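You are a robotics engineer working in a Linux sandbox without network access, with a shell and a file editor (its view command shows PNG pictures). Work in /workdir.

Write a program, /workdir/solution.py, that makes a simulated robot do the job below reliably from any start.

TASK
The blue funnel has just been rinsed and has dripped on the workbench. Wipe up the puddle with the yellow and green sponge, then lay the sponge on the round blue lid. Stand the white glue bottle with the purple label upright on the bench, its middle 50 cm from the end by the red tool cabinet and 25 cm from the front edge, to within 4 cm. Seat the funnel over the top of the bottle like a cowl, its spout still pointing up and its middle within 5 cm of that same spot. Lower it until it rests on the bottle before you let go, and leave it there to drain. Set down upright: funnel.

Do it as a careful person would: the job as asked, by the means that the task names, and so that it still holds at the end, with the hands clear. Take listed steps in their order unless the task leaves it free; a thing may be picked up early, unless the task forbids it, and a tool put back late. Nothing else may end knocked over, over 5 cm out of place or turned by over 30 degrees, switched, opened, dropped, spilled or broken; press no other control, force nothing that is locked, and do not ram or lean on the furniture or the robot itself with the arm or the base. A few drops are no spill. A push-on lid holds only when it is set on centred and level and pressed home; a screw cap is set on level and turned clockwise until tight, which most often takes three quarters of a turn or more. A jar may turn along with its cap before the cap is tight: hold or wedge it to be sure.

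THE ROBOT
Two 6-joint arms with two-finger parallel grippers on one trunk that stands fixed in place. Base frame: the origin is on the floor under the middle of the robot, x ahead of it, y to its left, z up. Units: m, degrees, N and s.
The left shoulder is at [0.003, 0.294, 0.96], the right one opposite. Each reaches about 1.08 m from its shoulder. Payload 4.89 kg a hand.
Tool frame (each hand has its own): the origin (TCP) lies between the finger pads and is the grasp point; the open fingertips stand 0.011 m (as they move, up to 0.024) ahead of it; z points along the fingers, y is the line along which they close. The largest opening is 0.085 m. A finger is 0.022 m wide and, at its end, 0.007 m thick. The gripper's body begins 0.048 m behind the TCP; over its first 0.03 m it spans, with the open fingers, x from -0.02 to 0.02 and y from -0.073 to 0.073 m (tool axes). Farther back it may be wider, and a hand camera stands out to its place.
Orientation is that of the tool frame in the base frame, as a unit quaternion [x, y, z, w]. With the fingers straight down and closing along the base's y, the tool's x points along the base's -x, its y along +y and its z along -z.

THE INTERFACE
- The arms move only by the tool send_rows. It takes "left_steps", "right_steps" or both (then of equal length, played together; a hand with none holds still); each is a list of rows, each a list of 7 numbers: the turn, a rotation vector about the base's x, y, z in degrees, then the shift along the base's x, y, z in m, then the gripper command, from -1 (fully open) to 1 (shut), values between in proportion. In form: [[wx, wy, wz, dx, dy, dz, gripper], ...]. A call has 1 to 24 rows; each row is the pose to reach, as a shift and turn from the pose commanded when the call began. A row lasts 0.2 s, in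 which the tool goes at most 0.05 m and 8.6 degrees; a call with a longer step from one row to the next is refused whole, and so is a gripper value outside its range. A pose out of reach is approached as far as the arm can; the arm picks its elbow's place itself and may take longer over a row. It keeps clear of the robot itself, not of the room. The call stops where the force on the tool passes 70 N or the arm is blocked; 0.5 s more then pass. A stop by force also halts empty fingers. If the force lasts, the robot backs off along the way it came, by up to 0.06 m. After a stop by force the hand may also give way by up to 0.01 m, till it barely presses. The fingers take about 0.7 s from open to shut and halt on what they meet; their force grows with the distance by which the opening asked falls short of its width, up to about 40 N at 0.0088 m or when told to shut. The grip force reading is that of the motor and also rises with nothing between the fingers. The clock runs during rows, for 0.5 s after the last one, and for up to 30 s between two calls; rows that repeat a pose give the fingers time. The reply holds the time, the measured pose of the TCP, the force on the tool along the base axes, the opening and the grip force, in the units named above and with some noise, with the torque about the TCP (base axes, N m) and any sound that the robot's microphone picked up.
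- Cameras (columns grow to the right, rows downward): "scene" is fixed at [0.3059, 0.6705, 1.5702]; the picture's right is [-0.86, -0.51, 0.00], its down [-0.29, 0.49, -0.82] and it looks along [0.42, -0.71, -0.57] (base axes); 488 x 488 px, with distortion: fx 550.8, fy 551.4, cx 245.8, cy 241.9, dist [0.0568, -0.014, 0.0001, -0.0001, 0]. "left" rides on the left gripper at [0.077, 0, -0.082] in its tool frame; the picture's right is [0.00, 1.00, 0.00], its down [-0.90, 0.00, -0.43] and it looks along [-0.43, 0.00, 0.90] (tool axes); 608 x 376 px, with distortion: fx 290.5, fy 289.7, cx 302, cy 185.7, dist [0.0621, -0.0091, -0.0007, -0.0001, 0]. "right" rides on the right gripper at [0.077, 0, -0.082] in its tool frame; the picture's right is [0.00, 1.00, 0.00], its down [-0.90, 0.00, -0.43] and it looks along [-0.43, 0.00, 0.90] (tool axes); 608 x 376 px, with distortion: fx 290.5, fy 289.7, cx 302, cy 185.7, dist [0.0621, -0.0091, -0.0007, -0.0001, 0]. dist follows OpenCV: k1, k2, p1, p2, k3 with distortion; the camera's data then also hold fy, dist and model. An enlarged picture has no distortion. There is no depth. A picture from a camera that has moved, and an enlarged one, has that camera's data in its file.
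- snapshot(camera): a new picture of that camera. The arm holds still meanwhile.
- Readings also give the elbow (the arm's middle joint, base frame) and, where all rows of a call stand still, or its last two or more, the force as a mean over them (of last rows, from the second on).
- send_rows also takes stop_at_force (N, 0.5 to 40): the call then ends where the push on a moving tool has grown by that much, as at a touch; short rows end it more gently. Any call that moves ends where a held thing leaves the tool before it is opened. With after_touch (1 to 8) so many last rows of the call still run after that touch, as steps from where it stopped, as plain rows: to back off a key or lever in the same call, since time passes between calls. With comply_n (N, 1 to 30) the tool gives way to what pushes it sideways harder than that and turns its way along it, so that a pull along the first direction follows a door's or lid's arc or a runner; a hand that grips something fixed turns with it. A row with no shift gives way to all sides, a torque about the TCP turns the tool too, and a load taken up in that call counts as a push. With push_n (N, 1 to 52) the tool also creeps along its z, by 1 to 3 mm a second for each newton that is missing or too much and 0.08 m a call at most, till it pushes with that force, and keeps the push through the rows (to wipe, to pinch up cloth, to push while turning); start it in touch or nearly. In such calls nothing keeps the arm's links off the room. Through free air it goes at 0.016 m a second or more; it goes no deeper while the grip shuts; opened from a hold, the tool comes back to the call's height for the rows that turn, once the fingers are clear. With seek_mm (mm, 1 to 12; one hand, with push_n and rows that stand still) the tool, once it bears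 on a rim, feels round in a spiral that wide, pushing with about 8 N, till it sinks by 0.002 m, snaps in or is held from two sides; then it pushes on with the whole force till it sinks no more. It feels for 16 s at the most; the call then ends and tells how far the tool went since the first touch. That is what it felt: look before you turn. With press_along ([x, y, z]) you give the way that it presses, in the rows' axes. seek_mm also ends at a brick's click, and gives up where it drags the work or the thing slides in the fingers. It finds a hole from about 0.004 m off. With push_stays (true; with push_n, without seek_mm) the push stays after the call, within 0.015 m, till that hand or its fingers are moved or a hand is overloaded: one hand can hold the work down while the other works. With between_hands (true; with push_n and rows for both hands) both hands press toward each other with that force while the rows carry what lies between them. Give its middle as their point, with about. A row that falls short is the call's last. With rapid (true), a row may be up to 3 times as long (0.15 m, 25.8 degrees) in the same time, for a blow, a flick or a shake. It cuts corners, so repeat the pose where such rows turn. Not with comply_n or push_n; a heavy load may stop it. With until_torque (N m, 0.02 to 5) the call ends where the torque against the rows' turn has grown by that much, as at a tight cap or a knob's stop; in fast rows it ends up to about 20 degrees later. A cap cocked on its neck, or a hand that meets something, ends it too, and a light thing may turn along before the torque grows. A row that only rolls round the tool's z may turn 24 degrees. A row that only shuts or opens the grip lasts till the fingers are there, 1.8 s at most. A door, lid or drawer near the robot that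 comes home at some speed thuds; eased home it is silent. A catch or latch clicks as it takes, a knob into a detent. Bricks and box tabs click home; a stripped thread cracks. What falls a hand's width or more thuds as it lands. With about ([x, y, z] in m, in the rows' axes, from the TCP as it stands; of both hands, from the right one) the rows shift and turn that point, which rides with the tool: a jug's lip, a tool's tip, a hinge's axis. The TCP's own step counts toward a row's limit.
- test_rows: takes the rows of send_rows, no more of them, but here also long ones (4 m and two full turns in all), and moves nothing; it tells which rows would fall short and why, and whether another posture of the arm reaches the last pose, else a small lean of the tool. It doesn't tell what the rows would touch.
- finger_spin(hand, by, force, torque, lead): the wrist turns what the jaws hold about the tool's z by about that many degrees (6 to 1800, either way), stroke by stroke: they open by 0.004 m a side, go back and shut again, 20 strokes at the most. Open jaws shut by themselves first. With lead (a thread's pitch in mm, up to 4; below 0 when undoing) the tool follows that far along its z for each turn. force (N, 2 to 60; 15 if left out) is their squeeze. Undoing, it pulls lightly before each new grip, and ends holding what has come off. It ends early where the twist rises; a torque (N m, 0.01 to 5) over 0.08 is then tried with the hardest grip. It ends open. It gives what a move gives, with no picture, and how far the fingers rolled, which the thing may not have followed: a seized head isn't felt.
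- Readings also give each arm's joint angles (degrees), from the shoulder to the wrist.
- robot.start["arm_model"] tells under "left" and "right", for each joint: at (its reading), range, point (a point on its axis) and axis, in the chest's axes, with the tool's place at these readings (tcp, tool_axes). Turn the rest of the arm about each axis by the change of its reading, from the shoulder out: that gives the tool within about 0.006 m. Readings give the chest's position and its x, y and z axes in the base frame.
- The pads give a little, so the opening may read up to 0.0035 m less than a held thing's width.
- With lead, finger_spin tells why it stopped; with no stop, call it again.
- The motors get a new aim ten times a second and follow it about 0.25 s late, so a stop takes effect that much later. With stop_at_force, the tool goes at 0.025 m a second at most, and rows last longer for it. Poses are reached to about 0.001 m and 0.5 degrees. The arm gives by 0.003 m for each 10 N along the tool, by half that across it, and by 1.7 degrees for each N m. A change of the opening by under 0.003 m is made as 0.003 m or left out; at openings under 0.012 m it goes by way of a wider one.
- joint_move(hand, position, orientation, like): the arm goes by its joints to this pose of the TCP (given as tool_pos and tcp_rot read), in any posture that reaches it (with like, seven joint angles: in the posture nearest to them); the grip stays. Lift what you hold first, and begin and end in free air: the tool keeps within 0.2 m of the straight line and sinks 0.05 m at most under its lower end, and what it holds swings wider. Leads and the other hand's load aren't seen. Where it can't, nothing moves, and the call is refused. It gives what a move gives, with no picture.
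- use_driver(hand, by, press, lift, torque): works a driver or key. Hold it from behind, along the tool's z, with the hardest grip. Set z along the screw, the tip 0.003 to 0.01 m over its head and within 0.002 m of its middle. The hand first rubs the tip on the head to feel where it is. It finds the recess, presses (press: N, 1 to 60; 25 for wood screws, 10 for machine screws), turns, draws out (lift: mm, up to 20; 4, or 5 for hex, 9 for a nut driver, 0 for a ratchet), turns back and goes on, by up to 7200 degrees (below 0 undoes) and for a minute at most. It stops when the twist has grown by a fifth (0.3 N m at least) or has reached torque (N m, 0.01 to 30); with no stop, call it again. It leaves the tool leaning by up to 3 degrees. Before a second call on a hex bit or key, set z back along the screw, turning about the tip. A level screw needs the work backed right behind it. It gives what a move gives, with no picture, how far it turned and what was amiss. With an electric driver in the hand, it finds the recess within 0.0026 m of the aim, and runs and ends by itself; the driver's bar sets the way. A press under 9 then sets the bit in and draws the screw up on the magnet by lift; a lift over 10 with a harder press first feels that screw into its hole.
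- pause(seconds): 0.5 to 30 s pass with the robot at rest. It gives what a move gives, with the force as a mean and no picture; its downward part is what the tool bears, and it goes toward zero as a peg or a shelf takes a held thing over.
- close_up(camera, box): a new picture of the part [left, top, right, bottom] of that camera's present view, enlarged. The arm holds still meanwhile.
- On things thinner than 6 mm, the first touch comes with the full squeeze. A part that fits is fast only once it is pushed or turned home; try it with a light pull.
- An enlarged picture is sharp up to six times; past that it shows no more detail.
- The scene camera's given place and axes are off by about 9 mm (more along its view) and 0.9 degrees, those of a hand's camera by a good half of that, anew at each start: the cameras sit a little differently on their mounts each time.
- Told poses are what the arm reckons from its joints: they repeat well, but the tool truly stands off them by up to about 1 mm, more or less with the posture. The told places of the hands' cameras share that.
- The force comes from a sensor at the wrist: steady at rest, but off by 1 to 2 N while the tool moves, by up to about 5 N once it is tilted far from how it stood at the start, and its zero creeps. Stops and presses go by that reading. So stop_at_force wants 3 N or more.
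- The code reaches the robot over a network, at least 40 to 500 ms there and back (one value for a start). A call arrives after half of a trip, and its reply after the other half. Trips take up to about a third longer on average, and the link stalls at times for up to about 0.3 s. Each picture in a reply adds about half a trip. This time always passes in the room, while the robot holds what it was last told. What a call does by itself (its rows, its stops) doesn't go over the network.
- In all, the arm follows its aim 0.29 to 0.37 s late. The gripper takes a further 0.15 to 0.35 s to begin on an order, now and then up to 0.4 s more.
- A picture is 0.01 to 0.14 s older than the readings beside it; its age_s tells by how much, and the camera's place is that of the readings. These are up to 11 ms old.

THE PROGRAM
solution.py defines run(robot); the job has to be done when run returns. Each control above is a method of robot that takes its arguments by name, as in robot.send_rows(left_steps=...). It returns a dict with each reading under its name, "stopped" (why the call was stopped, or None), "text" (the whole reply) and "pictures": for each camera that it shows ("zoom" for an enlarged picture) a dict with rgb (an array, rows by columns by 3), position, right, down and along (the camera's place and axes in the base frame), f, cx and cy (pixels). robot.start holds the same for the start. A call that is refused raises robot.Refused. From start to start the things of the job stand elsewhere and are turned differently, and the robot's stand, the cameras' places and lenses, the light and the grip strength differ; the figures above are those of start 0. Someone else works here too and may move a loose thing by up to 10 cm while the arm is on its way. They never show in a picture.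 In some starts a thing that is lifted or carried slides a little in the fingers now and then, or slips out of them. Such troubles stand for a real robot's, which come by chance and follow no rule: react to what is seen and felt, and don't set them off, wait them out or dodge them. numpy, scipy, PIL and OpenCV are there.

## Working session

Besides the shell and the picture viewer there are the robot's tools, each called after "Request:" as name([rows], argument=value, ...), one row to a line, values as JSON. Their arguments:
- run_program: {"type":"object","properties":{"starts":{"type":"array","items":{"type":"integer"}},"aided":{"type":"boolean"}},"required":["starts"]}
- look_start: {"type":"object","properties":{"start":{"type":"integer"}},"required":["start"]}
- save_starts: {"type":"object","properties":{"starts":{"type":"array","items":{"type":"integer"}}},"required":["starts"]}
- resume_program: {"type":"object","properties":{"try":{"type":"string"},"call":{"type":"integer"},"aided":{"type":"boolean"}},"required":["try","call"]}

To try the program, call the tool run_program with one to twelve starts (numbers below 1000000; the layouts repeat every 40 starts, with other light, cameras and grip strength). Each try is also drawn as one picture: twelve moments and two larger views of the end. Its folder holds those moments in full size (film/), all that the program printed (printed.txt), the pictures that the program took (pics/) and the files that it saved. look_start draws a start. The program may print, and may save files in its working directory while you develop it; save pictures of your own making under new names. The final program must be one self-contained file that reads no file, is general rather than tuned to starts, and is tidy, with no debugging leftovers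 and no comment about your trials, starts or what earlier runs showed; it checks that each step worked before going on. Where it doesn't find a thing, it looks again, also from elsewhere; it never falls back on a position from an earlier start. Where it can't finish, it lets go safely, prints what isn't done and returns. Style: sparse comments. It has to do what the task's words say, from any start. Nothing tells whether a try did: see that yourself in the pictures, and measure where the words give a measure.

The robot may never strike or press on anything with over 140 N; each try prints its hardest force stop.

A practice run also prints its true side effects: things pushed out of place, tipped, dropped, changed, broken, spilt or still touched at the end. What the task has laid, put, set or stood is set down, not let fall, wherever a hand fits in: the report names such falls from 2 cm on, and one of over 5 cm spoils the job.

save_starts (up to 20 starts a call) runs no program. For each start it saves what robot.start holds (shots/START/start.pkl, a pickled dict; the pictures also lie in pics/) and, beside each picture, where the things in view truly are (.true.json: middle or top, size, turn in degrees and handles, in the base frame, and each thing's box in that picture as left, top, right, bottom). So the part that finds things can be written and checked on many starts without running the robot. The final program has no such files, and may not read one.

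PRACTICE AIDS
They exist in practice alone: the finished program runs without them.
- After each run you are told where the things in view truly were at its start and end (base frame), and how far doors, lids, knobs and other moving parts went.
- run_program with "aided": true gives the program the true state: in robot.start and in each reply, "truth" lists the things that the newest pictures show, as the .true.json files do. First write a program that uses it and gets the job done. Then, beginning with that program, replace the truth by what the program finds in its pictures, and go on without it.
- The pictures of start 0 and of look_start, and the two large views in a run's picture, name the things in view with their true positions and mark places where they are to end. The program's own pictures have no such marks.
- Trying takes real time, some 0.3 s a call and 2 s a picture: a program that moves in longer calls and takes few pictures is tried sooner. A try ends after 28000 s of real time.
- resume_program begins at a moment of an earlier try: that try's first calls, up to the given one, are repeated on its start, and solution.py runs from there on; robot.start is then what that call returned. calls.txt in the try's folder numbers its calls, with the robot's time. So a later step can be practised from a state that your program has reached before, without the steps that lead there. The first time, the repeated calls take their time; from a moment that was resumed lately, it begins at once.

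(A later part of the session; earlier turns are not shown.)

```bash
cd /workdir; cat src/e_bench.py src/f_arm.py
```

```text
# ---------------------------------------------------------------- the bench top

CELL = 0.002
GRID = np.stack(np.meshgrid(np.arange(0.25, 1.15, CELL), np.arange(-0.9, 0.9, CELL), indexing="ij"), axis=-1)
STRIDE = 5  # cells to a step of a route


def cell_of(points):
    cells = np.round((np.asarray(points)[..., :2] - GRID[0, 0]) / CELL).astype(int)
    return tuple(np.moveaxis(np.clip(cells, 0, np.array(GRID.shape[:2]) - 1), -1, 0))


def depth_within(mask):
    """Distance of each cell from the mask's border, negative outside it."""
    inner, outer = (cv2.distanceTransform(m.astype(np.uint8), cv2.DIST_L2, 5) for m in (mask, ~mask))
    return np.clip(inner - outer, -1000, 1000) * CELL


def local_mean(values, mask, cells):
    weight = mask.astype(np.float32)
    return cv2.GaussianBlur(values * weight, (0, 0), cells) / (cv2.GaussianBlur(weight, (0, 0), cells) + 1e-6)


class Plan:
    """A picture laid flat on the bench top, in colour ratios that do not depend on the light's strength."""

    def __init__(self, view, wood_near, things):
        points = np.dstack([GRID, np.full(GRID.shape[:2], wood_near[2])])
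        pixels = view.project(points)
        clear = view.valid * ~view.silhouette([thing.body for thing in things])
        self.camera = view.place
        self.seen = (sample(clear, pixels) > 0.99) & (view.depth(points) > 0.05)
        self.red = sample(view.mask("red"), pixels) > 0.5
        r, g, b = np.moveaxis(np.log(cv2.GaussianBlur(sample(view.rgb, pixels), (0, 0), 1.0) + 0.01), 2, 0)
        self.redness, self.light, warmth = r - g, g, r - b
        likely = self.seen & (self.redness > 0.1) & (self.redness < 0.45) & (g > b) & (apart(GRID, wood_near) < 0.3)
        self.oddness = np.ones(self.seen.shape, np.float32)  # how far the colour is from that of the wood
        if likely.sum() > 500:
            self.oddness = np.maximum(np.abs(warmth - np.median(warmth[likely])),
                                      2 * np.abs(self.redness - np.median(self.redness[likely])))
            self.oddness[g < np.median(g[likely]) - 1.1] = 1
        self.wood = np.clip((0.33 - self.oddness) / 0.12, 0, 1) * self.seen

    def greyness(self, within):
        """How much less red than the wood about it each cell is; NaN where there is no bare wood."""
        dry = bare = within & (depth_within(self.wood > 0.3) > 0.006)
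        for _ in range(3):
            grey = local_mean(self.redness, dry, 18) - self.redness
            dry = bare & (depth_within(bare & (grey > 0.022)) < -0.004)
        shade = self.light - local_mean(self.light, dry, 18)
        return np.where(bare, np.where(shade > -0.3, grey, 0), np.nan)


def find_edge(plans, inside, outward):
    """The bench's edge beyond a point on it: unit normal pointing inward, offset, and length seen."""
    best = (None, None, 0.0)
    across, along = np.meshgrid(np.arange(-0.45, 0, CELL), np.arange(-0.4, 0.4, 2 * CELL), indexing="ij")
    for angle in np.arange(-8, 8.1, 0.5):
        normal = -(yawed(angle) @ outward)[:2]
        cells = cell_of(inside[:2] + across[..., None] * normal + along[..., None] * normal[::-1] * [1, -1])
        offsets = inside[:2] @ normal + across[3:-3, 0]
        for plan in plans:
            step = np.clip((plan.oddness[cells][:-6] - plan.oddness[cells][6:]) / 0.2, 0, 1)
            length = (step * plan.wood[cells][6:] * plan.seen[cells][:-6]).sum(axis=1) * 2 * CELL
            # From outside the edge a camera would take the bench's side for its top.
            length[offsets > plan.camera[:2] @ normal + 0.02] = 0
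            if length.max() > best[2]:
                best = (normal, offsets[length > 0.9 * length.max()].mean(), length.max())
    return best


class Bench:
    """The bench's level, the bottle's spot on it, and where it is bare."""

    def __init__(self, plans, inside, things):
        self.level = inside[2]
        red = sum(plan.red.sum(axis=0) for plan in plans)
        side = np.sign(red @ (GRID[0, :, 1] - inside[1]))
        if red.sum() < 2000:
            raise Setback("the red tool cabinet is not in sight")
        front, end = (find_edge(plans, inside, np.array(way)) for way in ([-1.0, 0, 0], [0, side, 0]))
        if min(front[2], end[2]) < 0.15:
            raise Setback("the edges of the bench are not in sight")
        spot = np.linalg.solve([front[0], end[0]], [front[1] + FROM_FRONT, end[1] + FROM_END])
        self.spot = at_height(spot, self.level)
        self.inset = np.minimum(GRID @ front[0] - front[1], GRID @ end[0] - end[1])
        self.wood = ndimage.binary_opening(np.max([plan.wood for plan in plans], axis=0) > 0.5, np.ones((3, 3)))
        for thing in things:
            self.wood |= apart(GRID, thing.place) < thing.shape.radius() + 0.01

    def holds(self, point):
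        return -0.03 < self.inset[cell_of(point)] and point[0] < GRID[-1, 0, 0]

    def wet_patches(self, plans):
        """Cells of each sharply bounded grey patch on the wood, the largest first."""
        layers = np.array([plan.greyness(self.inset > 0.01) for plan in plans])
        seen = np.isfinite(layers).sum(axis=0) >= 2
        grey = np.zeros(seen.shape)
        grey[seen] = np.nanmedian(layers[:, seen], axis=0)
        labels, count = ndimage.label(ndimage.binary_opening(ndimage.binary_fill_holes(grey > 0.033), np.ones((3, 3))))
        patches = []
        for label in np.flatnonzero(np.bincount(labels.ravel()) >= 20)[1:]:
            depth = depth_within(labels == label)
            within, around = (depth > 0.003) & (depth < 0.01), (depth < -0.003) & (depth > -0.01)
            if (seen & within).any() and seen[around].mean() > 0.7:
                step = np.median(grey[seen & within]) - np.percentile(grey[seen & around], 70)
                if 0.032 < step < 0.13:
                    patches.append(GRID[depth > 0])
        return sorted(patches, key=len, reverse=True)

    def hazard(self, radius, obstacles):
        """For a thing of this radius at each step of the grid: how near it is to an edge, clutter or an obstacle."""
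        steps = np.s_[::STRIDE, ::STRIDE]
        hazard = 300 * np.maximum(radius + 0.02 - self.inset[steps], 0)
        hazard += 100 * np.maximum(radius + 0.01 - depth_within(self.wood)[steps], 0)
        for thing in obstacles:
            axis = [thing.point(height) for height in np.linspace(0, thing.shape.height, 5 if thing.fallen else 1)]
            distance = np.min([apart(GRID[steps], point) for point in axis], axis=0)
            hazard += 1000 * np.maximum(radius + thing.shape.radius() + 0.02 - distance, 0)
        return hazard

    def free_place(self, near, radius, obstacles, shoulder):
        places = GRID[::STRIDE, ::STRIDE]
        stretch = np.maximum(apart(places, shoulder) - 0.85, 0)
        cost = self.hazard(radius, obstacles) + 3 * apart(places, near) + 30 * stretch
        return at_height(places.reshape(-1, 2)[cost.argmin()], self.level)

    def route(self, start, goal, radius, obstacles):
        """Points along a smooth way across the bench that keeps to bare wood where it can."""
        cost = 1 + self.hazard(radius, obstacles)
        index = np.arange(cost.size).reshape(cost.shape)
        links = [(index[:, :-1], index[:, 1:], 1), (index[:-1], index[1:], 1),
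                 (index[:-1, :-1], index[1:, 1:], 1.414), (index[:-1, 1:], index[1:, :-1], 1.414)]
        tails, heads, lengths = (np.concatenate([np.broadcast_to(link[k], link[0].shape).ravel() for link in links])
                                 for k in range(3))
        graph = sparse.csr_matrix((lengths * (cost.flat[tails] + cost.flat[heads]), (tails, heads)), (cost.size,) * 2)
        first, last = (index[tuple(np.array(cell_of(p)) // STRIDE)] for p in (start, goal))
        following = dijkstra(graph, directed=False, indices=last, return_predecessors=True)[1]
        nodes = [first]
        while nodes[-1] != last:
            nodes.append(following[nodes[-1]])
        points = GRID[::STRIDE, ::STRIDE].reshape(-1, 2)[nodes]
        return np.vstack([start[:2], ndimage.uniform_filter1d(points, 5, axis=0, mode="nearest")[2:-2], goal[:2]])


# ---------------------------------------------------------------- arms

CAMERA, GAZE = np.array([0.077, 0.0, -0.082]), np.array([-0.43, 0.0, 0.90])
ROW_TIME, ROW_TURN, MOST_ROWS = 0.2, 7.0, 24
JOINTS = [0, 1, 3, 4, 5, 6]
HAND_BALLS = np.array([[0.083, 0, -0.096, 0.033], [0, 0, -0.09, 0.044], [0, 0, -0.14, 0.048],
                       [0, 0, -0.19, 0.05], [0, 0, -0.242, 0.058]])


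@dataclass(frozen=True, eq=False)
class Pose:
    place: np.ndarray
    axes: np.ndarray

    def shifted(self, shift):
        return Pose(self.place + shift, self.axes)

    def back(self, distance):
        return self.shifted(-distance * self.axes[:, 2])

    @property
    def azimuth(self):
        return heading(self.axes[:, 1]) - 90


def sweep(poses, step, step_up=0.0):
    """Poses along the straight ways from each pose to the next, at most a step and a row's turn apart."""
    path = []
    for a, b in zip(poses, poses[1:]):
        shift, twist = b.place - a.place, turn_between(a.axes, b.axes)
        length = np.linalg.norm(shift / [step, step, max(step, step_up) if shift[2] > 0 else step])
        count = int(np.ceil(max(length, np.degrees(np.linalg.norm(twist)) / ROW_TURN, 1)))
        path += [Pose(a.place + k / count * shift, turn(k / count * twist) @ a.axes) for k in range(1, count + 1)]
    return path


def finger_parts(pose, width):
    """Corners of each finger's pad and link."""
    w, tip = width / 2, fingertip(width)
    pad = 0.012, ((w - 0.001, tip + 0.001), (w + 0.008, tip + 0.001), (w + 0.013, tip - 0.04),
                  (w - 0.001, tip - 0.06), (w + 0.013, tip - 0.06))
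    link = 0.018, ((w + 0.002, tip - 0.044), (w + 0.022, tip - 0.044), (w + 0.035, -0.068), (w, -0.068))
    return [np.array([(x, side * y, z) for x in (-half, half) for y, z in corners]) @ pose.axes.T + pose.place
            for side in (-1, 1) for half, corners in (pad, link)]


@dataclass(frozen=True)
class Grip:
    height: float  # where on the thing the fingers close
    short: float  # how far short of that point the TCP stays
    opening: float
    least_width: float  # narrower than this, the thing is gone
    carry_height: float

    @staticmethod
    def of(thing):
        return (FALLEN_GRIPS if thing.fallen else GRIPS)[thing.shape]


GRIPS = {SPONGE: Grip(0.028, 0.0, 0.041, 0.03, 0.04),
         BOTTLE: Grip(0.141, 0.011, 0.018, 0.023, 0.025),
         FUNNEL: Grip(0.098, 0.0, 0.0, 0.011, 0.03)}
FALLEN_GRIPS = {BOTTLE: Grip(0.07, 0.008, 0.034, 0.037, 0.025),
                FUNNEL: Grip(0.092, 0.011, 0.0, 0.011, 0.03)}


def grasp_pose(thing, axes):
    grip = Grip.of(thing)
    return Pose(thing.point(grip.height), axes).back(grip.short)


@dataclass(frozen=True, eq=False)
class Load:
    """How a thing sits in the hand."""

    shape: Shape
    grip: Grip
    foot: np.ndarray  # in the tool frame
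    axes: np.ndarray

    @classmethod
    def gripped(cls, thing, pose):
        """Closing fingers draw the thing to their middle and square it to their pads."""
        grip, across = Grip.of(thing), np.array([0.0, 1.0, 0.0])
        up = unit(thing.axes[:, 2] @ pose.axes * (1 - across))
        pinched = (thing.point(grip.height) - pose.place) @ pose.axes * (1 - across)
        return cls(thing.shape, grip, pinched - grip.height * up, np.c_[np.cross(across, up), across, up])

    def seen(self, thing, pose):
        return replace(self, foot=(thing.place - pose.place) @ pose.axes, axes=pose.axes.T @ thing.axes)

    def at(self, pose):
        return Thing(self.shape, pose.place + pose.axes @ self.foot, pose.axes @ self.axes)

    def standing(self, place, azimuth):
        """The pose of the tool that holds the thing upright with its foot at this place."""
        axes = yawed(azimuth - Pose(place, self.axes.T).azimuth) @ self.axes.T
        return Pose(place - axes @ self.foot, axes)


class Arm:
    """An arm with its gripper and hand camera."""

    def __init__(self, robot, side, readings):
        self.robot, self.side, self.readings = robot, side, readings
        self.mount_error = np.zeros(6)
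        self.gains = white_balance(readings["pictures"][side]["rgb"])
        self.opening = OPEN
        self.load = None
        model, chest = readings["arm_model"][side], np.array(readings["chest position"])
        self.rest_angles, self.limits = np.radians(model["at"])[JOINTS], np.radians(model["range"])[JOINTS]
        self.pivots = np.array(model["point"])[JOINTS] + chest
        self.hinges = [unit(axis) for axis in np.array(model["axis"])[JOINTS]]
        self.rest = Pose(model["tcp"] + chest, Rotation.from_matrix(np.transpose(model["tool_axes"])).as_matrix())

    def read(self, name):
        return np.array(self.readings[f"{self.side}_{name}"])

    @property
    def pose(self):
        return Pose(self.read("tool_pos"), Rotation.from_quat(self.read("tcp_rot")).as_matrix())

    @property
    def angles(self):
        return np.radians(self.read("joint angles"))[JOINTS]

    @property
    def held(self):
        return self.load.at(self.pose)

    def fingers(self):
        return finger_parts(self.pose, self.read("grip_width"))

    def outward(self, point):
        return heading(point - self.pivots[0])

    def chain(self, angles):
        """The tool's pose at these joint angles, and a point on each joint's axis with its direction."""
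        axes, shift, pivots, hinges = np.eye(3), np.zeros(3), [], []
        for pivot, hinge, angle in zip(self.pivots, self.hinges, angles - self.rest_angles):
            pivots.append(axes @ pivot + shift)
            hinges.append(axes @ hinge)
            axes = axes @ turn(hinge * angle)
            shift = pivots[-1] - axes @ pivot
        return Pose(axes @ self.rest.place + shift, axes @ self.rest.axes), np.array(pivots), np.array(hinges)

    def joints_along(self, path):
        """The joints' places at each pose of a path; None if the arm cannot follow it with some bend to spare."""
        angles, places = self.angles, []
        for goal in path:
            for _ in range(60):
                pose, pivots, hinges = self.chain(angles)
                error = np.r_[goal.place - pose.place, 0.3 * turn_between(pose.axes, goal.axes)]
                if np.linalg.norm(error) < 5e-4:
                    break
                slopes = np.c_[np.cross(hinges, pose.place - pivots), 0.3 * hinges]
                step = slopes @ np.linalg.solve(slopes.T @ slopes + 1e-4 * np.eye(6), error)
                angles = np.clip(angles + step / max(1, np.abs(step).max() / 0.3), *(self.limits + [0.15, -0.15]).T)
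            else:
                return None
            places.append(pivots)
        return places

    def balls(self, pose, pivots):
        """Middles and radii of balls that fill the forearm, wrist and hand."""
        fingers = np.vstack(finger_parts(pose, self.read("grip_width") if self.load else OPEN))
        links = np.vstack([np.linspace(pivots[2], pivots[3], 6), pivots[4]])
        return (np.vstack([fingers, HAND_BALLS[:, :3] @ pose.axes.T + pose.place, links]),
                np.r_[np.zeros(len(fingers)), HAND_BALLS[:, 3], np.full(len(links), 0.075)])

    def distance(self, points):
        middles, radii = self.balls(*self.chain(self.angles)[:2])
        return (cdist(points, middles) - radii).min(axis=1) - 0.03

    def room(self, poses, obstacles, level, load=None):
        """The least distance of arm and load from the obstacles on a way; negative if the way cannot be gone."""
        path = poses[:1] + sweep(poses, 0.025)
        joints = self.joints_along(path)
        if joints is None:
            return -1.0
        points, radii = map(np.concatenate, zip(*map(self.balls, path, joints)))
        if (points[:, 2] - radii).min() < level + 0.002:
            return -1.0
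        if load:
            points = np.vstack([points] + [load.at(pose).body[::2] for pose in path])
            radii = np.pad(radii, (0, len(points) - len(radii)))
        return min((obstacle.distance(points) - radii).min() for obstacle in obstacles)

    def look(self):
        return View(self.robot.snapshot(camera=self.side)["pictures"][self.side], self)

    def send(self, motions, **options):
        command = 1 - 2 * self.opening / OPEN
        rows = [[float(value) for value in (*motion, command)] for motion in motions]
        try:
            reply = self.robot.send_rows(**{f"{self.side}_steps": rows}, **options)
        except self.robot.Refused as refusal:
            raise Setback(f"a move was refused: {refusal}") from refusal
        self.readings.update(reply)
        self.check_hold()
        return reply["stopped"]

    def check_hold(self):
        if self.load and (self.read("grip_width") < self.load.grip.least_width or self.read("gripper_force") < 2):
            name, self.load = self.load.shape.name, None
            raise Setback(f"the {name} is not in the fingers")

    def follow(self, poses, speed=0.2, rising=0.0, **options):
        """Moves through the poses; tells whether a touch that was watched for ended the move."""
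        path = sweep([self.pose, *poses], speed * ROW_TIME, rising * ROW_TIME)
        for first in range(0, len(path), MOST_ROWS):
            start, part = self.pose, path[first:first + MOST_ROWS]
            stopped = self.send([(*np.degrees(turn_between(start.axes, pose.axes)), *(pose.place - start.place))
                                 for pose in part], **options)
            if stopped and "stop_at_force" in options and "force" in stopped:
                return True
            if stopped or np.linalg.norm(self.pose.place - part[-1].place) > 0.015:
                raise Setback(f"the {self.side} arm fell short: {stopped or 'out of reach'}")
        return False

    def feel(self, goal):
        """Moves gently toward a pose; tells whether something firm was met on the way."""
        last = None
        while self.follow([goal], 0.025, stop_at_force=3):
            if last is not None and np.linalg.norm(self.pose.place - last) < 0.0015:
                return True
            last = self.pose.place
        return False

    def set_opening(self, opening):
        self.opening = opening
        self.send(np.zeros((3, 6)))

    def release(self):
        self.load = None
        self.set_opening(OPEN)
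```

```bash
cd /workdir; cat src/g_scene.py src/h_handling.py
```

```text
# ---------------------------------------------------------------- seeing and moving in the scene

LOOKS = (((0.50, 0.40, 1.15), -40, 10), ((0.62, 0.22, 1.15), 40, -10), ((0.50, 0.25, 1.10), 0, 35),
         ((0.72, 0.25, 1.14), 0, -20))  # place, azimuth and lean of the left tool; mirrored for the right
MORE_LOOKS = (((0.60, 0.05, 1.20), 0, 10), ((0.68, 0.50, 1.18), -10, 0), ((0.42, 0.15, 1.15), -20, 15))
PARKED = ((0.45, 0.38, 1.18), 0, 10)
TRAVEL_HEIGHT = 0.28
FAIR_MATCH, GOOD_MATCH = 0.35, 0.6


def stance(arm, place, azimuth, lean):
    side = np.sign(arm.pivots[0, 1])
    return Pose(np.multiply(place, (1, side, 1)), pointing(side * azimuth, lean))


def best_fit(things):
    fair = [thing for thing in things if thing and thing.match > FAIR_MATCH]
    return max(fair, key=lambda thing: thing.match, default=None)


def roomiest(options, room, enough=0.02):
    """The first option that leaves enough room, or else the one that leaves the most."""
    best, most = None, 0.002
    for option in options:
        found = room(option)
        if found > enough:
            return option
        if found > most:
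            best, most = option, found
    if best is None:
        raise NoWay("there is no clear way within reach")
    return best


def shifted_much(a, b):
    yaw_matters = a.shape is SPONGE or a.fallen
    turned = yaw_matters and abs(np.cross(a.lengthwise, b.lengthwise)[2]) > 0.1
    return turned or apart(a.middle, b.middle) > 0.008


class Things(dict):
    def __missing__(self, shape):
        raise Setback(f"the {shape.name} is not in sight")


class Scene:
    """What is known of the bench and the things on it, and how the arms get about among them."""

    def __init__(self, robot):
        readings = dict(robot.start)
        self.left, self.right = self.arms = [Arm(robot, side, readings) for side in ("left", "right")]
        self.first_views = [View(readings["pictures"][arm.side], arm) for arm in self.arms]
        self.things = Things()
        self.bench = self.puddle = None

    def others(self, *shapes):
        return [thing for shape, thing in self.things.items() if shape not in shapes]

    def room(self, arm, poses, *ignored, load=None):
        other = self.left if arm is self.right else self.right
        return arm.room(poses, [other, *self.others(*ignored)], self.bench.level, load)

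    def above(self, arm, pose):
        rise = max(self.bench.level + TRAVEL_HEIGHT - pose.place[2], 0)
        inward = np.clip(apart(pose.place, arm.pivots[0]) - 0.6, 0, rise / 2)
        return pose.shifted(yawed(arm.outward(pose.place)) @ [-inward, 0, rise])

    def way_to(self, arm, goal):
        """Straight to a pose near by, else over the top of everything with the wrist unwound."""
        if apart(arm.pose.place, goal.place) < 0.15 and self.room(arm, [arm.pose, goal]) > 0.03:
            return [goal]
        raised, roll = self.above(arm, arm.pose), arm.angles[-1]
        way = [raised, self.above(arm, goal), goal]
        if abs(roll) > np.pi / 2:
            way.insert(1, Pose(raised.place, arm.chain(np.r_[arm.angles[:-1], roll / 2])[0].axes))
        return way

    def travel(self, arm, goal):
        arm.follow(self.way_to(arm, goal))

    def park(self, arm):
        parked = stance(arm, *PARKED)
        if apart(arm.pose.place, parked.place) > 0.01:
            self.travel(arm, parked)

    def look_round(self, looks):
        views = []
        for arm in (self.right, self.left):
            for look in looks:
                arm.follow([stance(arm, *look)])
                views.append(arm.look())
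            arm.follow([stance(arm, *PARKED)])
        return views

    def look_at(self, arm, target, azimuth, leans=(10, 20, 0, 30, 45)):
        def viewpoint(lean):
            axes = pointing(azimuth, lean)
            place = target - axes @ (0.38 * GAZE + CAMERA)
            return Pose(at_height(place, max(place[2], self.bench.level + TRAVEL_HEIGHT)), axes)

        self.travel(arm, roomiest(map(viewpoint, leans), lambda pose: self.room(arm, [pose])))
        return arm.look()

    def first_reading(self, views):
        """Finds the things as they stand at the outset, and with them the cameras' mounts and the bench."""
        lid = best_fit([find_lid(views)])
        if not lid:
            raise Setback("the lid is not in sight")
        found = [lid]
        # The small things are easier to tell from clutter once the large ones have set the cameras right.
        for shapes in ((FUNNEL,), (FUNNEL, BOTTLE, SPONGE)):
            fits = [best_fit([search(shape, views, found[0].place[2])]) for shape in shapes]
            found = calibrate([found[0], *filter(None, fits)], views, self.arms)
        self.things = Things({thing.shape: thing for thing in found})
        plans = [Plan(view, found[0].place, found) for view in views]
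        bench = Bench(plans, found[0].place, found)
        patches = [patch for patch in bench.wet_patches(plans) if len(patch) > 150]
        if not patches:
            raise Setback("the puddle is not in sight")
        self.bench, self.puddle = bench, patches[0]

    def locate(self, shape, views):
        """A thing in the best fitting of the ways that it may rest."""
        level, last = self.bench.level, self.things.get(shape)
        rests = {SPONGE: (0, LID.height), FUNNEL: (0, SEAT)}.get(shape, (0,))
        fits = [last and fit(last, views, STANDING), *(search(shape, views, level + rest) for rest in rests)]
        if shape in FALLEN_GRIPS and not any(thing and thing.match > GOOD_MATCH for thing in fits):
            fits.append(search(shape, views, level, fallen=True, allowed=lambda thing: self.bench.holds(thing.middle)))
        best = max(filter(None, fits), key=lambda thing: thing.match, default=None)
        if best and shape is FUNNEL:
            best = fit(best, views, LOOSE)
        return best_fit([best])

    def new_reading(self, views):
        found = {shape: self.locate(shape, views) for shape in (LID, SPONGE, FUNNEL)}
        funnel = found[FUNNEL]
        if funnel and not funnel.fallen and funnel.place[2] > self.bench.level + SEAT / 2:
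            found[BOTTLE] = Thing(BOTTLE, at_height(funnel.point(0.08), self.bench.level), np.eye(3))
        else:
            found[BOTTLE] = self.locate(BOTTLE, views)
        self.things = Things({shape: thing for shape, thing in found.items() if thing})

    def take_stock(self):
        """Looks over the whole bench, and again from elsewhere if something is missing."""
        read = self.new_reading if self.bench else self.first_reading
        views, self.first_views = self.first_views + self.look_round(LOOKS), []
        with suppress(Setback):
            read(views)
            if len(self.things) == 4:
                return
        read(views + self.look_round(MORE_LOOKS))

    def sight(self, shape, views):
        """The thing as it is now, looked for about the place where it was last seen; None if it is not there."""
        last = self.things[shape]
        seen = fit(last, views, STANDING)
        if last.fallen or seen.match > GOOD_MATCH and not shifted_much(seen, last):
            return best_fit([seen])
        nearby = search(shape, views, last.place[2], allowed=lambda thing: apart(thing.place, last.place) < 0.2)
        return best_fit([seen, nearby])

    def find(self, arm, shape):
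        """Looks at a thing, from other sides too if need be."""
        target = self.things[shape].middle
        for swerve in (0, 30, -30):
            seen = self.sight(shape, [self.look_at(arm, target, arm.outward(target) + swerve)])
            if seen:
                self.things[shape] = seen
                return seen
        raise Setback(f"the {shape.name} is not where it was")


# ---------------------------------------------------------------- handling things

STAND_OFF = 0.10
SWERVES = (0, 15, -15, 30, -30, 45, -45, 60, -60, 80, -80)
# Grasps as the tool's azimuth from the thing's length, its lean and its roll.
RIGHTING = ((0, -45), (0, -55), (0, -35), (0, -62))
FETCHING = {BOTTLE: ((0, 0), (0, 15), (180, 0), (0, 30)),
            FUNNEL: ((180, 0), (180, 15), (0, -30)),
            SPONGE: sorted(itertools.product((0, 180, 15, -15, 165, 195), (0, 15, -15, 30, -30), (0, 8, -8, 16, -16)),
                           key=lambda grasp: (grasp[0] % 180 > 0, abs(grasp[1]) + 2 * abs(grasp[2])))}


def aligned(thing, azimuth, lean, roll=0):
    return pointing(heading(thing.lengthwise) + azimuth, lean) @ turn([np.radians(roll), 0, 0])


def upright_grasps(arm, thing):
    """Tool axes for taking a thing, the handiest first."""
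    outward = arm.outward(thing.place)
    if thing.shape is not SPONGE:
        return [pointing(outward + swerve, lean) for lean in (45, 30, 15) for swerve in SWERVES]
    along = (heading(thing.lengthwise) - outward + 90) % 180 - 90
    return [pointing(outward + azimuth, 0) for azimuth in (along, along + 180)]


class Handling(Scene):
    """Picking up, carrying and setting down, each checked by sight or touch."""

    def approach_room(self, arm, thing, axes):
        pose = grasp_pose(thing, axes)
        room = self.room(arm, [pose.back(STAND_OFF), pose], thing.shape)
        return room if room < 0 else min(room, self.room(arm, self.way_to(arm, pose.back(STAND_OFF)), thing.shape))

    def close_in(self, arm, shape, grasps):
        """Brings the open fingers round a thing, look by look; tells whether it was where it was expected."""
        thing = self.things[shape]
        axes = roomiest(grasps(arm, thing), lambda axes: self.approach_room(arm, thing, axes))
        self.travel(arm, grasp_pose(thing, axes).back(STAND_OFF))
        views = []
        for back in (STAND_OFF / 2, 0) if thing.fallen else (STAND_OFF / 2, 0, 0):
            views.append(arm.look())
            seen = self.sight(shape, views[-1:])
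            if not seen or shifted_much(seen, thing):
                arm.follow([grasp_pose(thing, axes).back(STAND_OFF)], 0.1)
                self.things[shape] = seen or self.find(arm, shape)
                return False
            thing = self.things[shape] = fit(seen, views, UPRIGHT if len(views) > 1 else STANDING, (6, 4, 3))
            if arm.feel(grasp_pose(thing, axes).back(back)):
                raise Setback(f"the hand met something on its way to the {shape.name}")
        return True

    def pick(self, arm, shape, grasps=upright_grasps):
        if not any(self.close_in(arm, shape, grasps) for _ in range(6)):
            raise Setback(f"the {shape.name} does not keep still")
        load = Load.gripped(self.things[shape], arm.pose)
        arm.set_opening(load.grip.opening)
        arm.load = load
        arm.check_hold()

    def measure_load(self, arm, *more_views):
        """Looks how the held thing sits now, for it may have slid in the fingers; tells whether it was made out."""
        views, held = [arm.look(), *more_views], arm.held
        freedom = LOOSE if held.shape is FUNNEL else SLIDING
        seen = best_fit(fit(held.shifted(-slide * UP), views, freedom) for slide in (0, 0.015, 0.03, 0.045))
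        if seen:
            arm.load = arm.load.seen(seen, arm.pose)
        return seen is not None

    def carry_way(self, arm, goal):
        """Places for the held thing's foot on a way to above the goal, low over whatever lies under it."""
        shape, low = arm.load.shape, arm.load.grip.carry_height
        obstacles = self.others(shape)
        avoided = [thing for thing in obstacles if apart(thing.place, goal) > 0.03]
        route = self.bench.route(arm.held.place, goal, shape.radius(), avoided)
        heights = np.full(len(route), self.bench.level + low)
        for thing in obstacles:
            near = apart(route, thing.place) < shape.radius() + thing.shape.radius(low - 0.01) + 0.015
            if thing.fallen:
                near = cdist(route, thing.body[:, :2]).min(axis=1) < shape.radius() + 0.025
            heights[near] = np.maximum(heights[near], thing.body[:, 2].max() + 0.025)
        legs = np.maximum(heights[:-1], heights[1:])
        places = [at_height(point, z) for i, z in enumerate(legs) for point in route[i:i + 2]]
        return np.array(places[:1] + [b for a, b in zip(places, places[1:]) if (a != b).any()])

    def carry(self, arm, goal, azimuths=None):
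        """Takes the held thing to above the goal, with the hand so turned that it can set it down and draw back."""
        shape, now, places = arm.load.shape, arm.pose.azimuth, self.carry_way(arm, goal)
        gone = np.r_[0, np.cumsum(apart(places[1:], places[:-1]))]
        under = [thing.shape for thing in self.others() if apart(thing.place, goal) < 0.03]

        def way(azimuth):
            turns = now + ((azimuth - now + 180) % 360 - 180) * gone / max(gone[-1], 0.02)
            return [arm.load.standing(*station) for station in (*zip(places, turns), (places[-1], azimuth))]

        def room(azimuth):
            down = arm.load.standing(goal, azimuth)
            return min(self.room(arm, way(azimuth), shape, load=arm.load),
                       self.room(arm, [down, down.back(STAND_OFF)], shape, *under))

        azimuth = roomiest(azimuths or [arm.outward(goal) + swerve for swerve in SWERVES], room, 0.012)
        high = np.flatnonzero(places[:, 2] > self.bench.level + 0.1)
        if len(high):
            arm.follow(way(azimuth)[:high[0] + 1], 0.06, rising=0.15)
            self.measure_load(arm)
            arm.follow(way(azimuth)[high[0]:], 0.12)
        else:
            arm.follow(way(azimuth), 0.06)

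    def lower(self, arm, height):
        """Lowers the held thing till it rests; tells how far its foot then is above this height."""
        if not arm.feel(arm.pose.shifted((height - 0.015 - arm.held.place[2]) * UP)):
            raise Setback(f"the {arm.load.shape.name} met no support")
        return arm.held.place[2] - height

    def let_go(self, arm, height):
        held = arm.held
        arm.follow([arm.pose.shifted(-0.0007 * UP)])
        arm.release()
        self.things[held.shape] = replace(held, place=at_height(held.place, height))
        arm.follow([arm.pose.back(STAND_OFF)], 0.1)

    def set_down(self, arm, height):
        shape = arm.load.shape
        if self.lower(arm, height) > 0.01:
            self.measure_load(arm)
            if arm.held.place[2] > height + 0.012:
                raise Setback(f"something is in the way of the {shape.name}")
        self.let_go(arm, height)
        self.things[shape] = self.sight(shape, [arm.look()]) or self.find(arm, shape)

    def put(self, arm, goal):
        self.carry(arm, goal)
        self.set_down(arm, goal[2])

    def free_place(self, shape, near, radius):
        """A place near a point that is bare, within easy reach and not needed for the job."""
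        needed = [self.bench.spot] if shape is FUNNEL else []
        if self.puddle is not None:
            needed.append(at_height(self.puddle.mean(axis=0), self.bench.level))
        obstacles = self.others(shape) + [Thing(LID, place, np.eye(3)) for place in needed]
        owner = self.right if shape is SPONGE else self.left
        return self.bench.free_place(near, radius, obstacles, owner.pivots[0])

    def put_aside(self, arm):
        self.put(arm, self.free_place(arm.load.shape, arm.held.place, arm.load.shape.radius()))

    def righting_ways(self, arm, load, pose):
        """Ways to lift a fallen thing, turn it upright and stand it at a free place."""
        place = self.free_place(load.shape, pose.place, load.shape.radius())
        raised = Pose(at_height(pose.place, self.bench.level + 0.14), pose.axes)
        for swerve in SWERVES:
            down = load.standing(place, arm.outward(place) + swerve)
            yield [pose, raised, Pose(raised.place, down.axes), down.shifted(0.03 * UP), down]

    def fetching_ways(self, arm, load, pose):
        """Ways to bring a thing to a free place nearer by, a fallen one so that it points across the arm."""
        radius = max(load.shape.radius(), load.shape.height / 2) + 0.005
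        angles = (90, -90, 60, -60) if load.at(pose).fallen else (0, 45, -45)
        lifted = pose.back(0.05)
        for shift in ((-0.15, 0, 0), (0, 0, 0)):
            place = at_height(self.free_place(load.shape, pose.place + shift, radius), pose.place[2])
            for rise, angle in itertools.product((0, 0.12), angles):
                down = Pose(place, yawed(angle) @ pose.axes)
                yield [pose, lifted, lifted.shifted(rise * UP), down.shifted((0.05 + rise) * UP), down]

    def take_along(self, shape, grasps, ways):
        """Takes a thing with the better placed arm, and by one of the ways to just above its end; returns that arm."""
        thing = self.things[shape]

        def room(option):
            arm, axes = option[0], aligned(thing, *option[1])
            pose, least = grasp_pose(thing, axes), self.approach_room(arm, thing, axes)
            if least < 0:
                return least
            load = Load.gripped(thing, pose)
            return min(least, max(self.room(arm, way, shape, load=load) for way in ways(arm, load, pose)))

        arm, best = roomiest([(arm, grasp) for grasp in grasps for arm in self.arms], room)
        self.pick(arm, shape, lambda _, seen: [aligned(seen, *grasp) for grasp in (best, *grasps)])
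        way = roomiest(ways(arm, arm.load, arm.pose), lambda way: self.room(arm, way, shape, load=arm.load))
        arm.follow(way[1:-1], 0.07)
        return arm

    def bring_nearer(self, shape):
        arm = self.take_along(shape, FETCHING[shape], self.fetching_ways)
        height = self.things[shape].place[2] if self.things[shape].fallen else self.bench.level
        self.lower(arm, height)
        self.let_go(arm, height)
        self.park(arm)
        self.take_stock()

    def pick_sponge(self):
        try:
            self.pick(self.right, SPONGE)
        except NoWay:
            self.park(self.right)
            self.bring_nearer(SPONGE)
            self.pick(self.right, SPONGE)

    def stand_up(self, shape):
        if shape not in self.things or not self.things[shape].fallen:
            return
        try:
            arm = self.take_along(shape, RIGHTING, self.righting_ways)
        except NoWay:
            self.free_hands()
            self.bring_nearer(shape)
            arm = self.take_along(shape, RIGHTING, self.righting_ways)
        self.set_down(arm, self.bench.level)
        self.park(arm)

    def free_hands(self):
        """Sets down whatever is held and takes both hands clear."""
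        for arm in sorted(self.arms, key=lambda arm: arm.load is not None):
            for _ in range(2):
                with suppress(Setback):
                    if arm.load and not arm.held.fallen:
                        self.put_aside(arm)
            with suppress(Setback):
                if arm.load:
                    self.lower(arm, self.bench.level)
            with suppress(Setback):
                if arm.opening < OPEN:
                    arm.release()
                if self.bench:
                    if arm.pose.place[2] < self.bench.level + TRAVEL_HEIGHT - 0.01:
                        arm.follow([arm.pose.back(0.04)], 0.1)
                    self.park(arm)
```

```bash
cd /workdir; cat src/i_job.py; cat dev/fuzz.py dev/fz1.py dev/build.py
```

```text
# ---------------------------------------------------------------- the job

ATTEMPTS = 12
SEAT_PLAY = 0.007


class Job(Handling):
    def __init__(self, robot):
        super().__init__(robot)
        self.lowered = False  # whether the funnel was lowered onto the bottle, not dropped there

    def wiped(self):
        return self.bench is not None and self.puddle is None

    def sponge_laid(self):
        sponge, lid = self.things.get(SPONGE), self.things.get(LID)
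        return sponge and lid and apart(sponge.place, lid.place) < 0.02

    def bottle_stood(self):
        bottle = self.things.get(BOTTLE)
        return self.bench and bottle and bottle.tilt < 10 and apart(bottle.place, self.bench.spot) < 0.025

    def funnel_seated(self):
        funnel = self.things.get(FUNNEL)
        return (self.lowered and funnel and -0.01 < funnel.place[2] - self.bench.level - SEAT < 0.02
                and funnel.tilt < 12 and apart(funnel.point(0.06), self.bench.spot) < 0.035)

    def undone(self):
        checks = {"wiping up the puddle": self.wiped, "laying the sponge on the lid": self.sponge_laid,
                  "standing the bottle on its spot": self.bottle_stood, "seating the funnel": self.funnel_seated}
        return [step for step, done in checks.items() if not done()]

    def move_funnel_from(self, place, distance):
        if FUNNEL in self.things and apart(self.things[FUNNEL].place, place) < distance:
            self.stand_up(FUNNEL)
        if FUNNEL in self.things and apart(self.things[FUNNEL].place, place) < distance:
            self.lowered = False
            self.pick(self.left, FUNNEL)
            self.put_aside(self.left)
            self.park(self.left)

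    def strokes(self, arm, azimuth):
        """Poses that take the sponge twice round over the whole puddle, broadside on."""
        axes = yawed(azimuth)[:2, :2]
        low, high = (extreme(self.puddle @ axes, axis=0) for extreme in (np.min, np.max))
        span = max(high[0] - low[0] - 0.06, 0.02)
        lanes = (low[0] + high[0]) / 2 + np.linspace(-span / 2, span / 2, 2 + 2 * int(span / 0.07))
        ends = (low[1] - 0.008, high[1] + 0.008)
        corners = [axes @ (lane, end) for i, lane in enumerate(lanes) for end in ends[::(-1) ** i]]
        return [arm.load.standing(at_height(corner, self.bench.level), azimuth) for corner in corners * 2]

    def wipe(self):
        arm, middle = self.right, at_height(self.puddle.mean(axis=0), self.bench.level)
        self.move_funnel_from(middle, 0.12)
        self.pick_sponge()
        for _ in range(4):
            azimuth = roomiest([arm.outward(middle) + swerve for swerve in SWERVES],
                               lambda azimuth: self.room(arm, self.strokes(arm, azimuth), SPONGE, LID, load=arm.load))
            strokes = self.strokes(arm, azimuth)
            self.carry(arm, arm.load.at(strokes[0]).place, [azimuth])
            rise = self.lower(arm, self.bench.level)
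            arm.follow([pose.shifted(rise * UP) for pose in strokes], 0.06, push_n=6, press_along=[0, 0, -1])
            self.carry(arm, self.things[LID].point(LID.height))
            views = [self.look_at(self.left, middle, self.left.outward(middle) + swerve) for swerve in (-25, 5, 35)]
            plans = [Plan(view, middle, [arm.held, *self.others(SPONGE)]) for view in views]
            wet = [patch for patch in self.bench.wet_patches(plans) if apart(patch, middle).min() < 0.08]
            self.puddle = np.vstack(wet) if wet else None
            self.things[LID] = self.sight(LID, views) or self.things[LID]
            self.park(self.left)
            if not wet:
                return
        raise Setback("the bench is still wet")

    def lay_sponge(self):
        if not self.right.load:
            self.pick_sponge()
        self.put(self.right, self.things[LID].point(LID.height))
        self.park(self.right)
        if not self.sponge_laid():
            raise Setback("the sponge is not on the middle of the lid")

    def stand_bottle(self):
        self.move_funnel_from(self.things[BOTTLE].place, 0.05)
        self.stand_up(BOTTLE)
        self.move_funnel_from(self.bench.spot, 0.115)
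        self.pick(self.left, BOTTLE)
        self.put(self.left, self.bench.spot)
        if not self.bottle_stood():
            raise Setback("the bottle is not on its spot")

    def centre_funnel(self):
        """Holds the funnel over the bottle and measures it there with both cameras."""
        self.carry(self.left, self.things[BOTTLE].point(SEAT))
        side_view = self.right.look()
        self.measure_load(self.left, side_view)
        side_view.hide(self.left.held.parts)
        bottle = self.sight(BOTTLE, [side_view])
        if not bottle or apart(bottle.place, self.things[BOTTLE].place) > 0.012:
            raise Setback("the bottle is not under the funnel")

    def lower_funnel(self, seat):
        """Lowers the funnel till it rests on the bottle; tells how far it then is above its seat."""
        arm = self.left
        over = arm.load.standing(seat + 0.03 * UP, arm.pose.azimuth)
        top = max(arm.pose.place[2], over.place[2])
        arm.follow([Pose(at_height(pose.place, top), pose.axes) for pose in (arm.pose, over)] + [over], 0.05)
        if self.lower(arm, seat[2]) >= SEAT_PLAY:
            self.measure_load(arm, self.right.look())
        return arm.held.place[2] - seat[2]

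    def seat_funnel(self):
        self.lowered = False
        self.stand_up(FUNNEL)
        self.move_funnel_from(self.things[BOTTLE].place, 0.05)
        arm, target = self.left, self.things[BOTTLE].point(0.17)
        azimuth = arm.outward(target)
        views = [self.look_at(arm, target, azimuth, (45, 35, 25))]
        self.park(arm)
        views.append(self.look_at(self.right, target, azimuth + 90, (45, 35, 25)))
        self.things[BOTTLE] = fit(self.sight(BOTTLE, views) or self.things[BOTTLE], views, UPRIGHT, (6, 4, 3))
        if self.things[BOTTLE].match < FAIR_MATCH or not self.bottle_stood():
            raise Setback("the bottle is not on its spot")
        self.pick(arm, FUNNEL)
        rise = np.inf
        # Off centre, the bottle's nozzle catches on the mouth of the spout: then try a little to each side.
        nudges = [yawed(azimuth + way) @ [0.004, 0, 0] for way in (0, 180, 60, 240, 120, 300)]
        for nudge in (0, 0, *nudges, 0):
            if rise > 0.02:
                self.centre_funnel()
            rise = self.lower_funnel(self.things[BOTTLE].point(SEAT) + nudge)
            if rise < SEAT_PLAY:
                break
        if rise > 0.02:
            raise Setback("the funnel does not go down over the bottle")
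        self.let_go(arm, self.bench.level + SEAT)
        self.lowered = True

    def work(self):
        if not self.wiped():
            self.wipe()
        if self.right.load or not self.sponge_laid():
            self.lay_sponge()
        if not self.bottle_stood():
            self.stand_bottle()
        if not self.funnel_seated():
            self.seat_funnel()


def run(robot):
    job = Job(robot)
    setbacks = []
    for attempt in range(ATTEMPTS, -1, -1):
        try:
            job.take_stock()
            if not job.undone():
                print("Done: the puddle is wiped up, the sponge is on the lid and the funnel sits on the bottle.")
                return
            if attempt:
                job.work()
        except Setback as setback:
            print(f"Setback: {setback}.")
            setbacks.append(str(setback))
        job.free_hands()
        if len(setbacks) > 1 and setbacks[-1] == setbacks[-2] and "not in sight" in setbacks[-1]:
            break
    print("Not done:", "; ".join(job.undone()) or "the last check")
exec(open('/workdir/dev/rep.py').read())
import sys,os,copy,traceback,io,contextlib
from multiprocessing import Pool
np.set_printoptions(precision=3)
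def benches():
    if os.path.exists('/workdir/dev/benches.pkl'): return pickle.load(open('/workdir/dev/benches.pkl','rb'))
    B={}
    for d in sorted(glob.glob('/workdir/runs/0*_start*'))[::-1]:
        if not os.path.exists(d+'/log.pkl') or d.split('/')[-1]<'017': continue
        L=pickle.load(open(d+'/log.pkl','rb')); T={t['name']:t for r in L['log'][:19] for t in r[2].get('truth') or []}
        key=tuple(np.round(T['lid']['centre'][:2],2))
        if key in B: continue
        V,arms,L=replay(d,only=set(range(0,19))); vs=list(V.values())
        s=Scene.__new__(Scene); s.arms=list(arms.values()); s.bench=None; s.first_reading(vs)
        st={k:v for k,v in L['log'][0][2].items() if k!='truth'}
        B[key]=(s.bench.__dict__,s.puddle,st)
    pickle.dump(B,open('/workdir/dev/benches.pkl','wb')); return B
B=benches()
W={}; S={}
def ik(arm,goal):
    angles=arm.angles
    for _ in range(100):
        pose,pivots,hinges=arm.chain(angles)
        e=np.r_[goal.place-pose.place,0.3*turn_between(pose.axes,goal.axes)]
        if np.linalg.norm(e)<3e-4: return angles
        J=np.c_[np.cross(hinges,pose.place-pivots),0.3*hinges]; st=J@np.linalg.solve(J.T@J+1e-4*np.eye(6),e)
        angles=np.clip(angles+st/max(1,np.abs(st).max()/.3),*arm.limits.T)
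def support(t):
    z=S['level']
    if t.shape is SPONGE and apart(t.place,W[LID].place)<.05: return z+LID.height
    if t.shape is FUNNEL and apart(t.place,W[BOTTLE].place)<.02: return z+SEAT
    return z
def send(self,motions,**o):
    start=self.pose; stopped=None; R=self.readings; h=self.side; S['n']+=1
    if S['n'] in S['inject']: S['ev'].append('inject%d'%S['n']); raise Setback('injected %d'%S['n'])
    for m in np.array(motions,float):
        goal=Pose(start.place+m[3:],turn(np.radians(m[:3]))@start.axes); held=S['held'].get(h)
        if 'stop_at_force' in o and held:
            t=held.at(goal)
            if t.place[2]<support(t): goal=goal.shifted((support(t)-t.place[2])*UP); stopped='force'
        a=ik(self,goal)
        if a is None: stopped='reach'; break
        full=np.zeros(7); full[JOINTS]=np.degrees(a)
        R[h+'_joint angles']=full; R[h+'_tool_pos']=goal.place; R[h+'_tcp_rot']=Rotation.from_matrix(goal.axes).as_quat()
        if held: W[held.shape]=held.at(goal)
        pts,rad=self.balls(goal,self.chain(a)[1])
        for sh,t in W.items():
            if held and sh is held.shape or np.linalg.norm(goal.place-t.point(t.shape.height*.8))<.075 and sh is not LID: continue
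            if sh is BOTTLE and apart(W[FUNNEL].place,t.place)<.02: continue
            d=(t.distance(pts)-rad).min()
            if d<0 and 'hit '+sh.name not in S['ev']: S['ev'].append('hit '+sh.name)
        if stopped: break
    if self.opening<.08 and h not in S['held']:
        for sh in (FUNNEL,SPONGE,BOTTLE):
            if np.linalg.norm(W[sh].point(GRIPS[sh].height)-self.pose.place)<.02:
                S['held'][h]=Load.gripped(W[sh],self.pose); R[h+'_grip_width']=GRIPS[sh].least_width+.007; R[h+'_gripper_force']=20; break
    if self.opening>.08:
        held=S['held'].pop(h,None); R[h+'_grip_width']=.085; R[h+'_gripper_force']=0
        if held:
            t=W[held.shape]
            if t.place[2]-support(t)>.015: S['ev'].append('DROP '+t.shape.name)
            W[held.shape]=Thing(t.shape,at_height(t.place,support(t)),yawed(heading(t.axes[:,0])),.9)
    self.check_hold(); return stopped
Arm.send=send
class FV:
    def __init__(s,*a): pass
    def hide(s,p): pass
Arm.look=lambda s:FV(); View=FV; Plan=FV; fit=lambda t,*a:replace(t,match=.9)
Bench.wet_patches=lambda s,p:[]
def reading(j,views):
    if not j.bench: j.bench=Bench.__new__(Bench); j.bench.__dict__.update(S['bench']); j.puddle=S['puddle']
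    j.things=Things({k:replace(v,match=.9) for k,v in W.items()})
Scene.first_reading=Scene.new_reading=reading
Scene.sight=lambda j,sh,v:replace(W[sh],match=.9)
Handling.measure_load=lambda j,a,*v:True
ci=Handling.close_in
def free(sh,p,lid):
    o=p-lid
    if o[0]<-.15+sh.radius() or o[0]>.30-sh.radius() or o[1]<-.2+sh.radius(): return False
    if o[0]>.2-sh.radius() and o[1]>.4-sh.radius(): return False
    if apart(o,[-.021,.184])<.04+sh.radius(): return False
    return all(apart(p,t.place)>sh.radius()+k.radius()*(.8 if k is FUNNEL else 1)+.005 for k,t in W.items() if k is not sh)
def close_in(j,arm,shape,grasps):
    r=S['rng']
    if S['mover'] is shape or S['mover'] is LID and shape is SPONGE:
        sh=S['mover']; S['mover']=None
        for _ in range(50):
            p=W[sh].place+yawed(r.uniform(0,360))@[r.uniform(.04,.1),0,0]
            if free(sh,p,S['lid']): W[sh]=replace(W[sh],place=p); S['ev'].append('moved %s'%sh.name); break
    return ci(j,arm,shape,grasps)
Handling.close_in=close_in
bn=Handling.bring_nearer
def bring(j,sh): S['ev'].append('fetch'); return bn(j,sh)
Handling.bring_nearer=bring
class FR:
    class Refused(Exception): pass
def one(seed):
    r=np.random.default_rng(seed); keys=sorted(B); key=keys[r.integers(len(keys))] if r.random()<.5 else keys[-1-r.integers(2)]
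    bench,puddle,st=B[key]; z=bench['level']; lid=np.r_[key,z]
    W.clear(); W[LID]=Thing(LID,lid,np.eye(3),.9)
    for sh,(x0,x1,y0,y1) in ((SPONGE,(.11,.24,.05,.34)),(BOTTLE,(-.08,.12,.62,.68)),(FUNNEL,(-.09,.09,.33,.59))):
        while True:
            p=lid+[r.uniform(x0,x1),r.uniform(y0,y1),0]
            if free(sh,p,lid): break
        W[sh]=Thing(sh,p,yawed(r.uniform(0,360)),.9)
    W0=dict(W)
    S.update(n=0,ev=[],held={},bench=bench,puddle=puddle,level=z,lid=lid,rng=r,mover=[None,None,SPONGE,BOTTLE,FUNNEL,LID][r.integers(6)],inject=set(r.integers(1,110,INJ)))
    robot=FR(); robot.start=dict(st); out=io.StringIO()
    try:
        with contextlib.redirect_stdout(out): run(robot)
    except Exception: out.write(traceback.format_exc()[-700:])
    txt=out.getvalue(); lines=[l for l in txt.strip().split('\n') if 'injected' not in l]
    bad=len(lines)>1 or not lines[-1].startswith('Done') or any(e[:3] in('hit','DRO') for e in S['ev'])
    return bad,'%d lid %s S %s a%.0f B %s F %s | %s | %s'%(seed,np.array(key),(W0[SPONGE].place-lid)[:2],heading(W0[SPONGE].lengthwise),(W0[BOTTLE].place-lid)[:2],(W0[FUNNEL].place-lid)[:2],' '.join(S['ev']),' / '.join(k+('' if n==1 else ' x%d'%n) for k,n in ((k,len(list(g))) for k,g in itertools.groupby(lines)))[:900].replace('the puddle is wiped up, the sponge is on the lid and the funnel sits on the bottle.',''))
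if __name__=='__main__':
    INJ=int(sys.argv[1]); seeds=range(*map(int,sys.argv[2].split(':'))) if ':' in sys.argv[2] else list(map(int,sys.argv[2].split(',')))
    cv2.setNumThreads(1); n=f=0
    with Pool(2) as p:
        for bad,t in p.imap(one,seeds):
            n+=bad; f+='fetch' in t
            if bad: print(t,flush=True)
    print(n,'of',len(seeds),'odd;',f,'fetches; benches',len(B))
import sys; args=sys.argv[1:]; __name__='x'
exec(open('/workdir/dev/fuzz.py').read())
INJ=int(args[0])
def where(): return ' < '.join('%s:%d'%(f.name,f.lineno) for f in traceback.extract_stack()[::-1] if '/src/' in f.filename)
init=Setback.__init__
def si(s,*a):
    Exception.__init__(s,*a); t=str(a[0])+' @ '+where()
    if t not in seen: seen.add(t); print('  ',t,file=sys.stderr)
Setback.__init__=si
s0=Arm.send
def s1(self,m,**o):
    n=len(S['ev']); p=self.pose
    try: return s0(self,m,**o)
    finally:
        if any(e[:3] in('hit','DRO') for e in S['ev'][n:]): print('  ',S['ev'][n:],self.side,p.place,'->',self.pose.place,self.pose.axes[:,2],where(),file=sys.stderr)
Arm.send=s1
for a in args[1:]:
    seen=set(); print(one(int(a))[1][:200],file=sys.stderr); print('   end',{k.name:v.place[:2] for k,v in W.items()},file=sys.stderr)
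import sys,glob
s=''.join(open(f).read() for f in sorted(glob.glob('/workdir/src/*.py')))
if 'dev' in sys.argv: s+=open('/workdir/dev/hooks.py').read()
for a in sys.argv[2:]: s+=open('/workdir/dev/'+a).read()
open('/workdir/solution.py','w').write(s)
compile(s,'solution.py','exec'); print(len(s.split('\n')),'lines')
```

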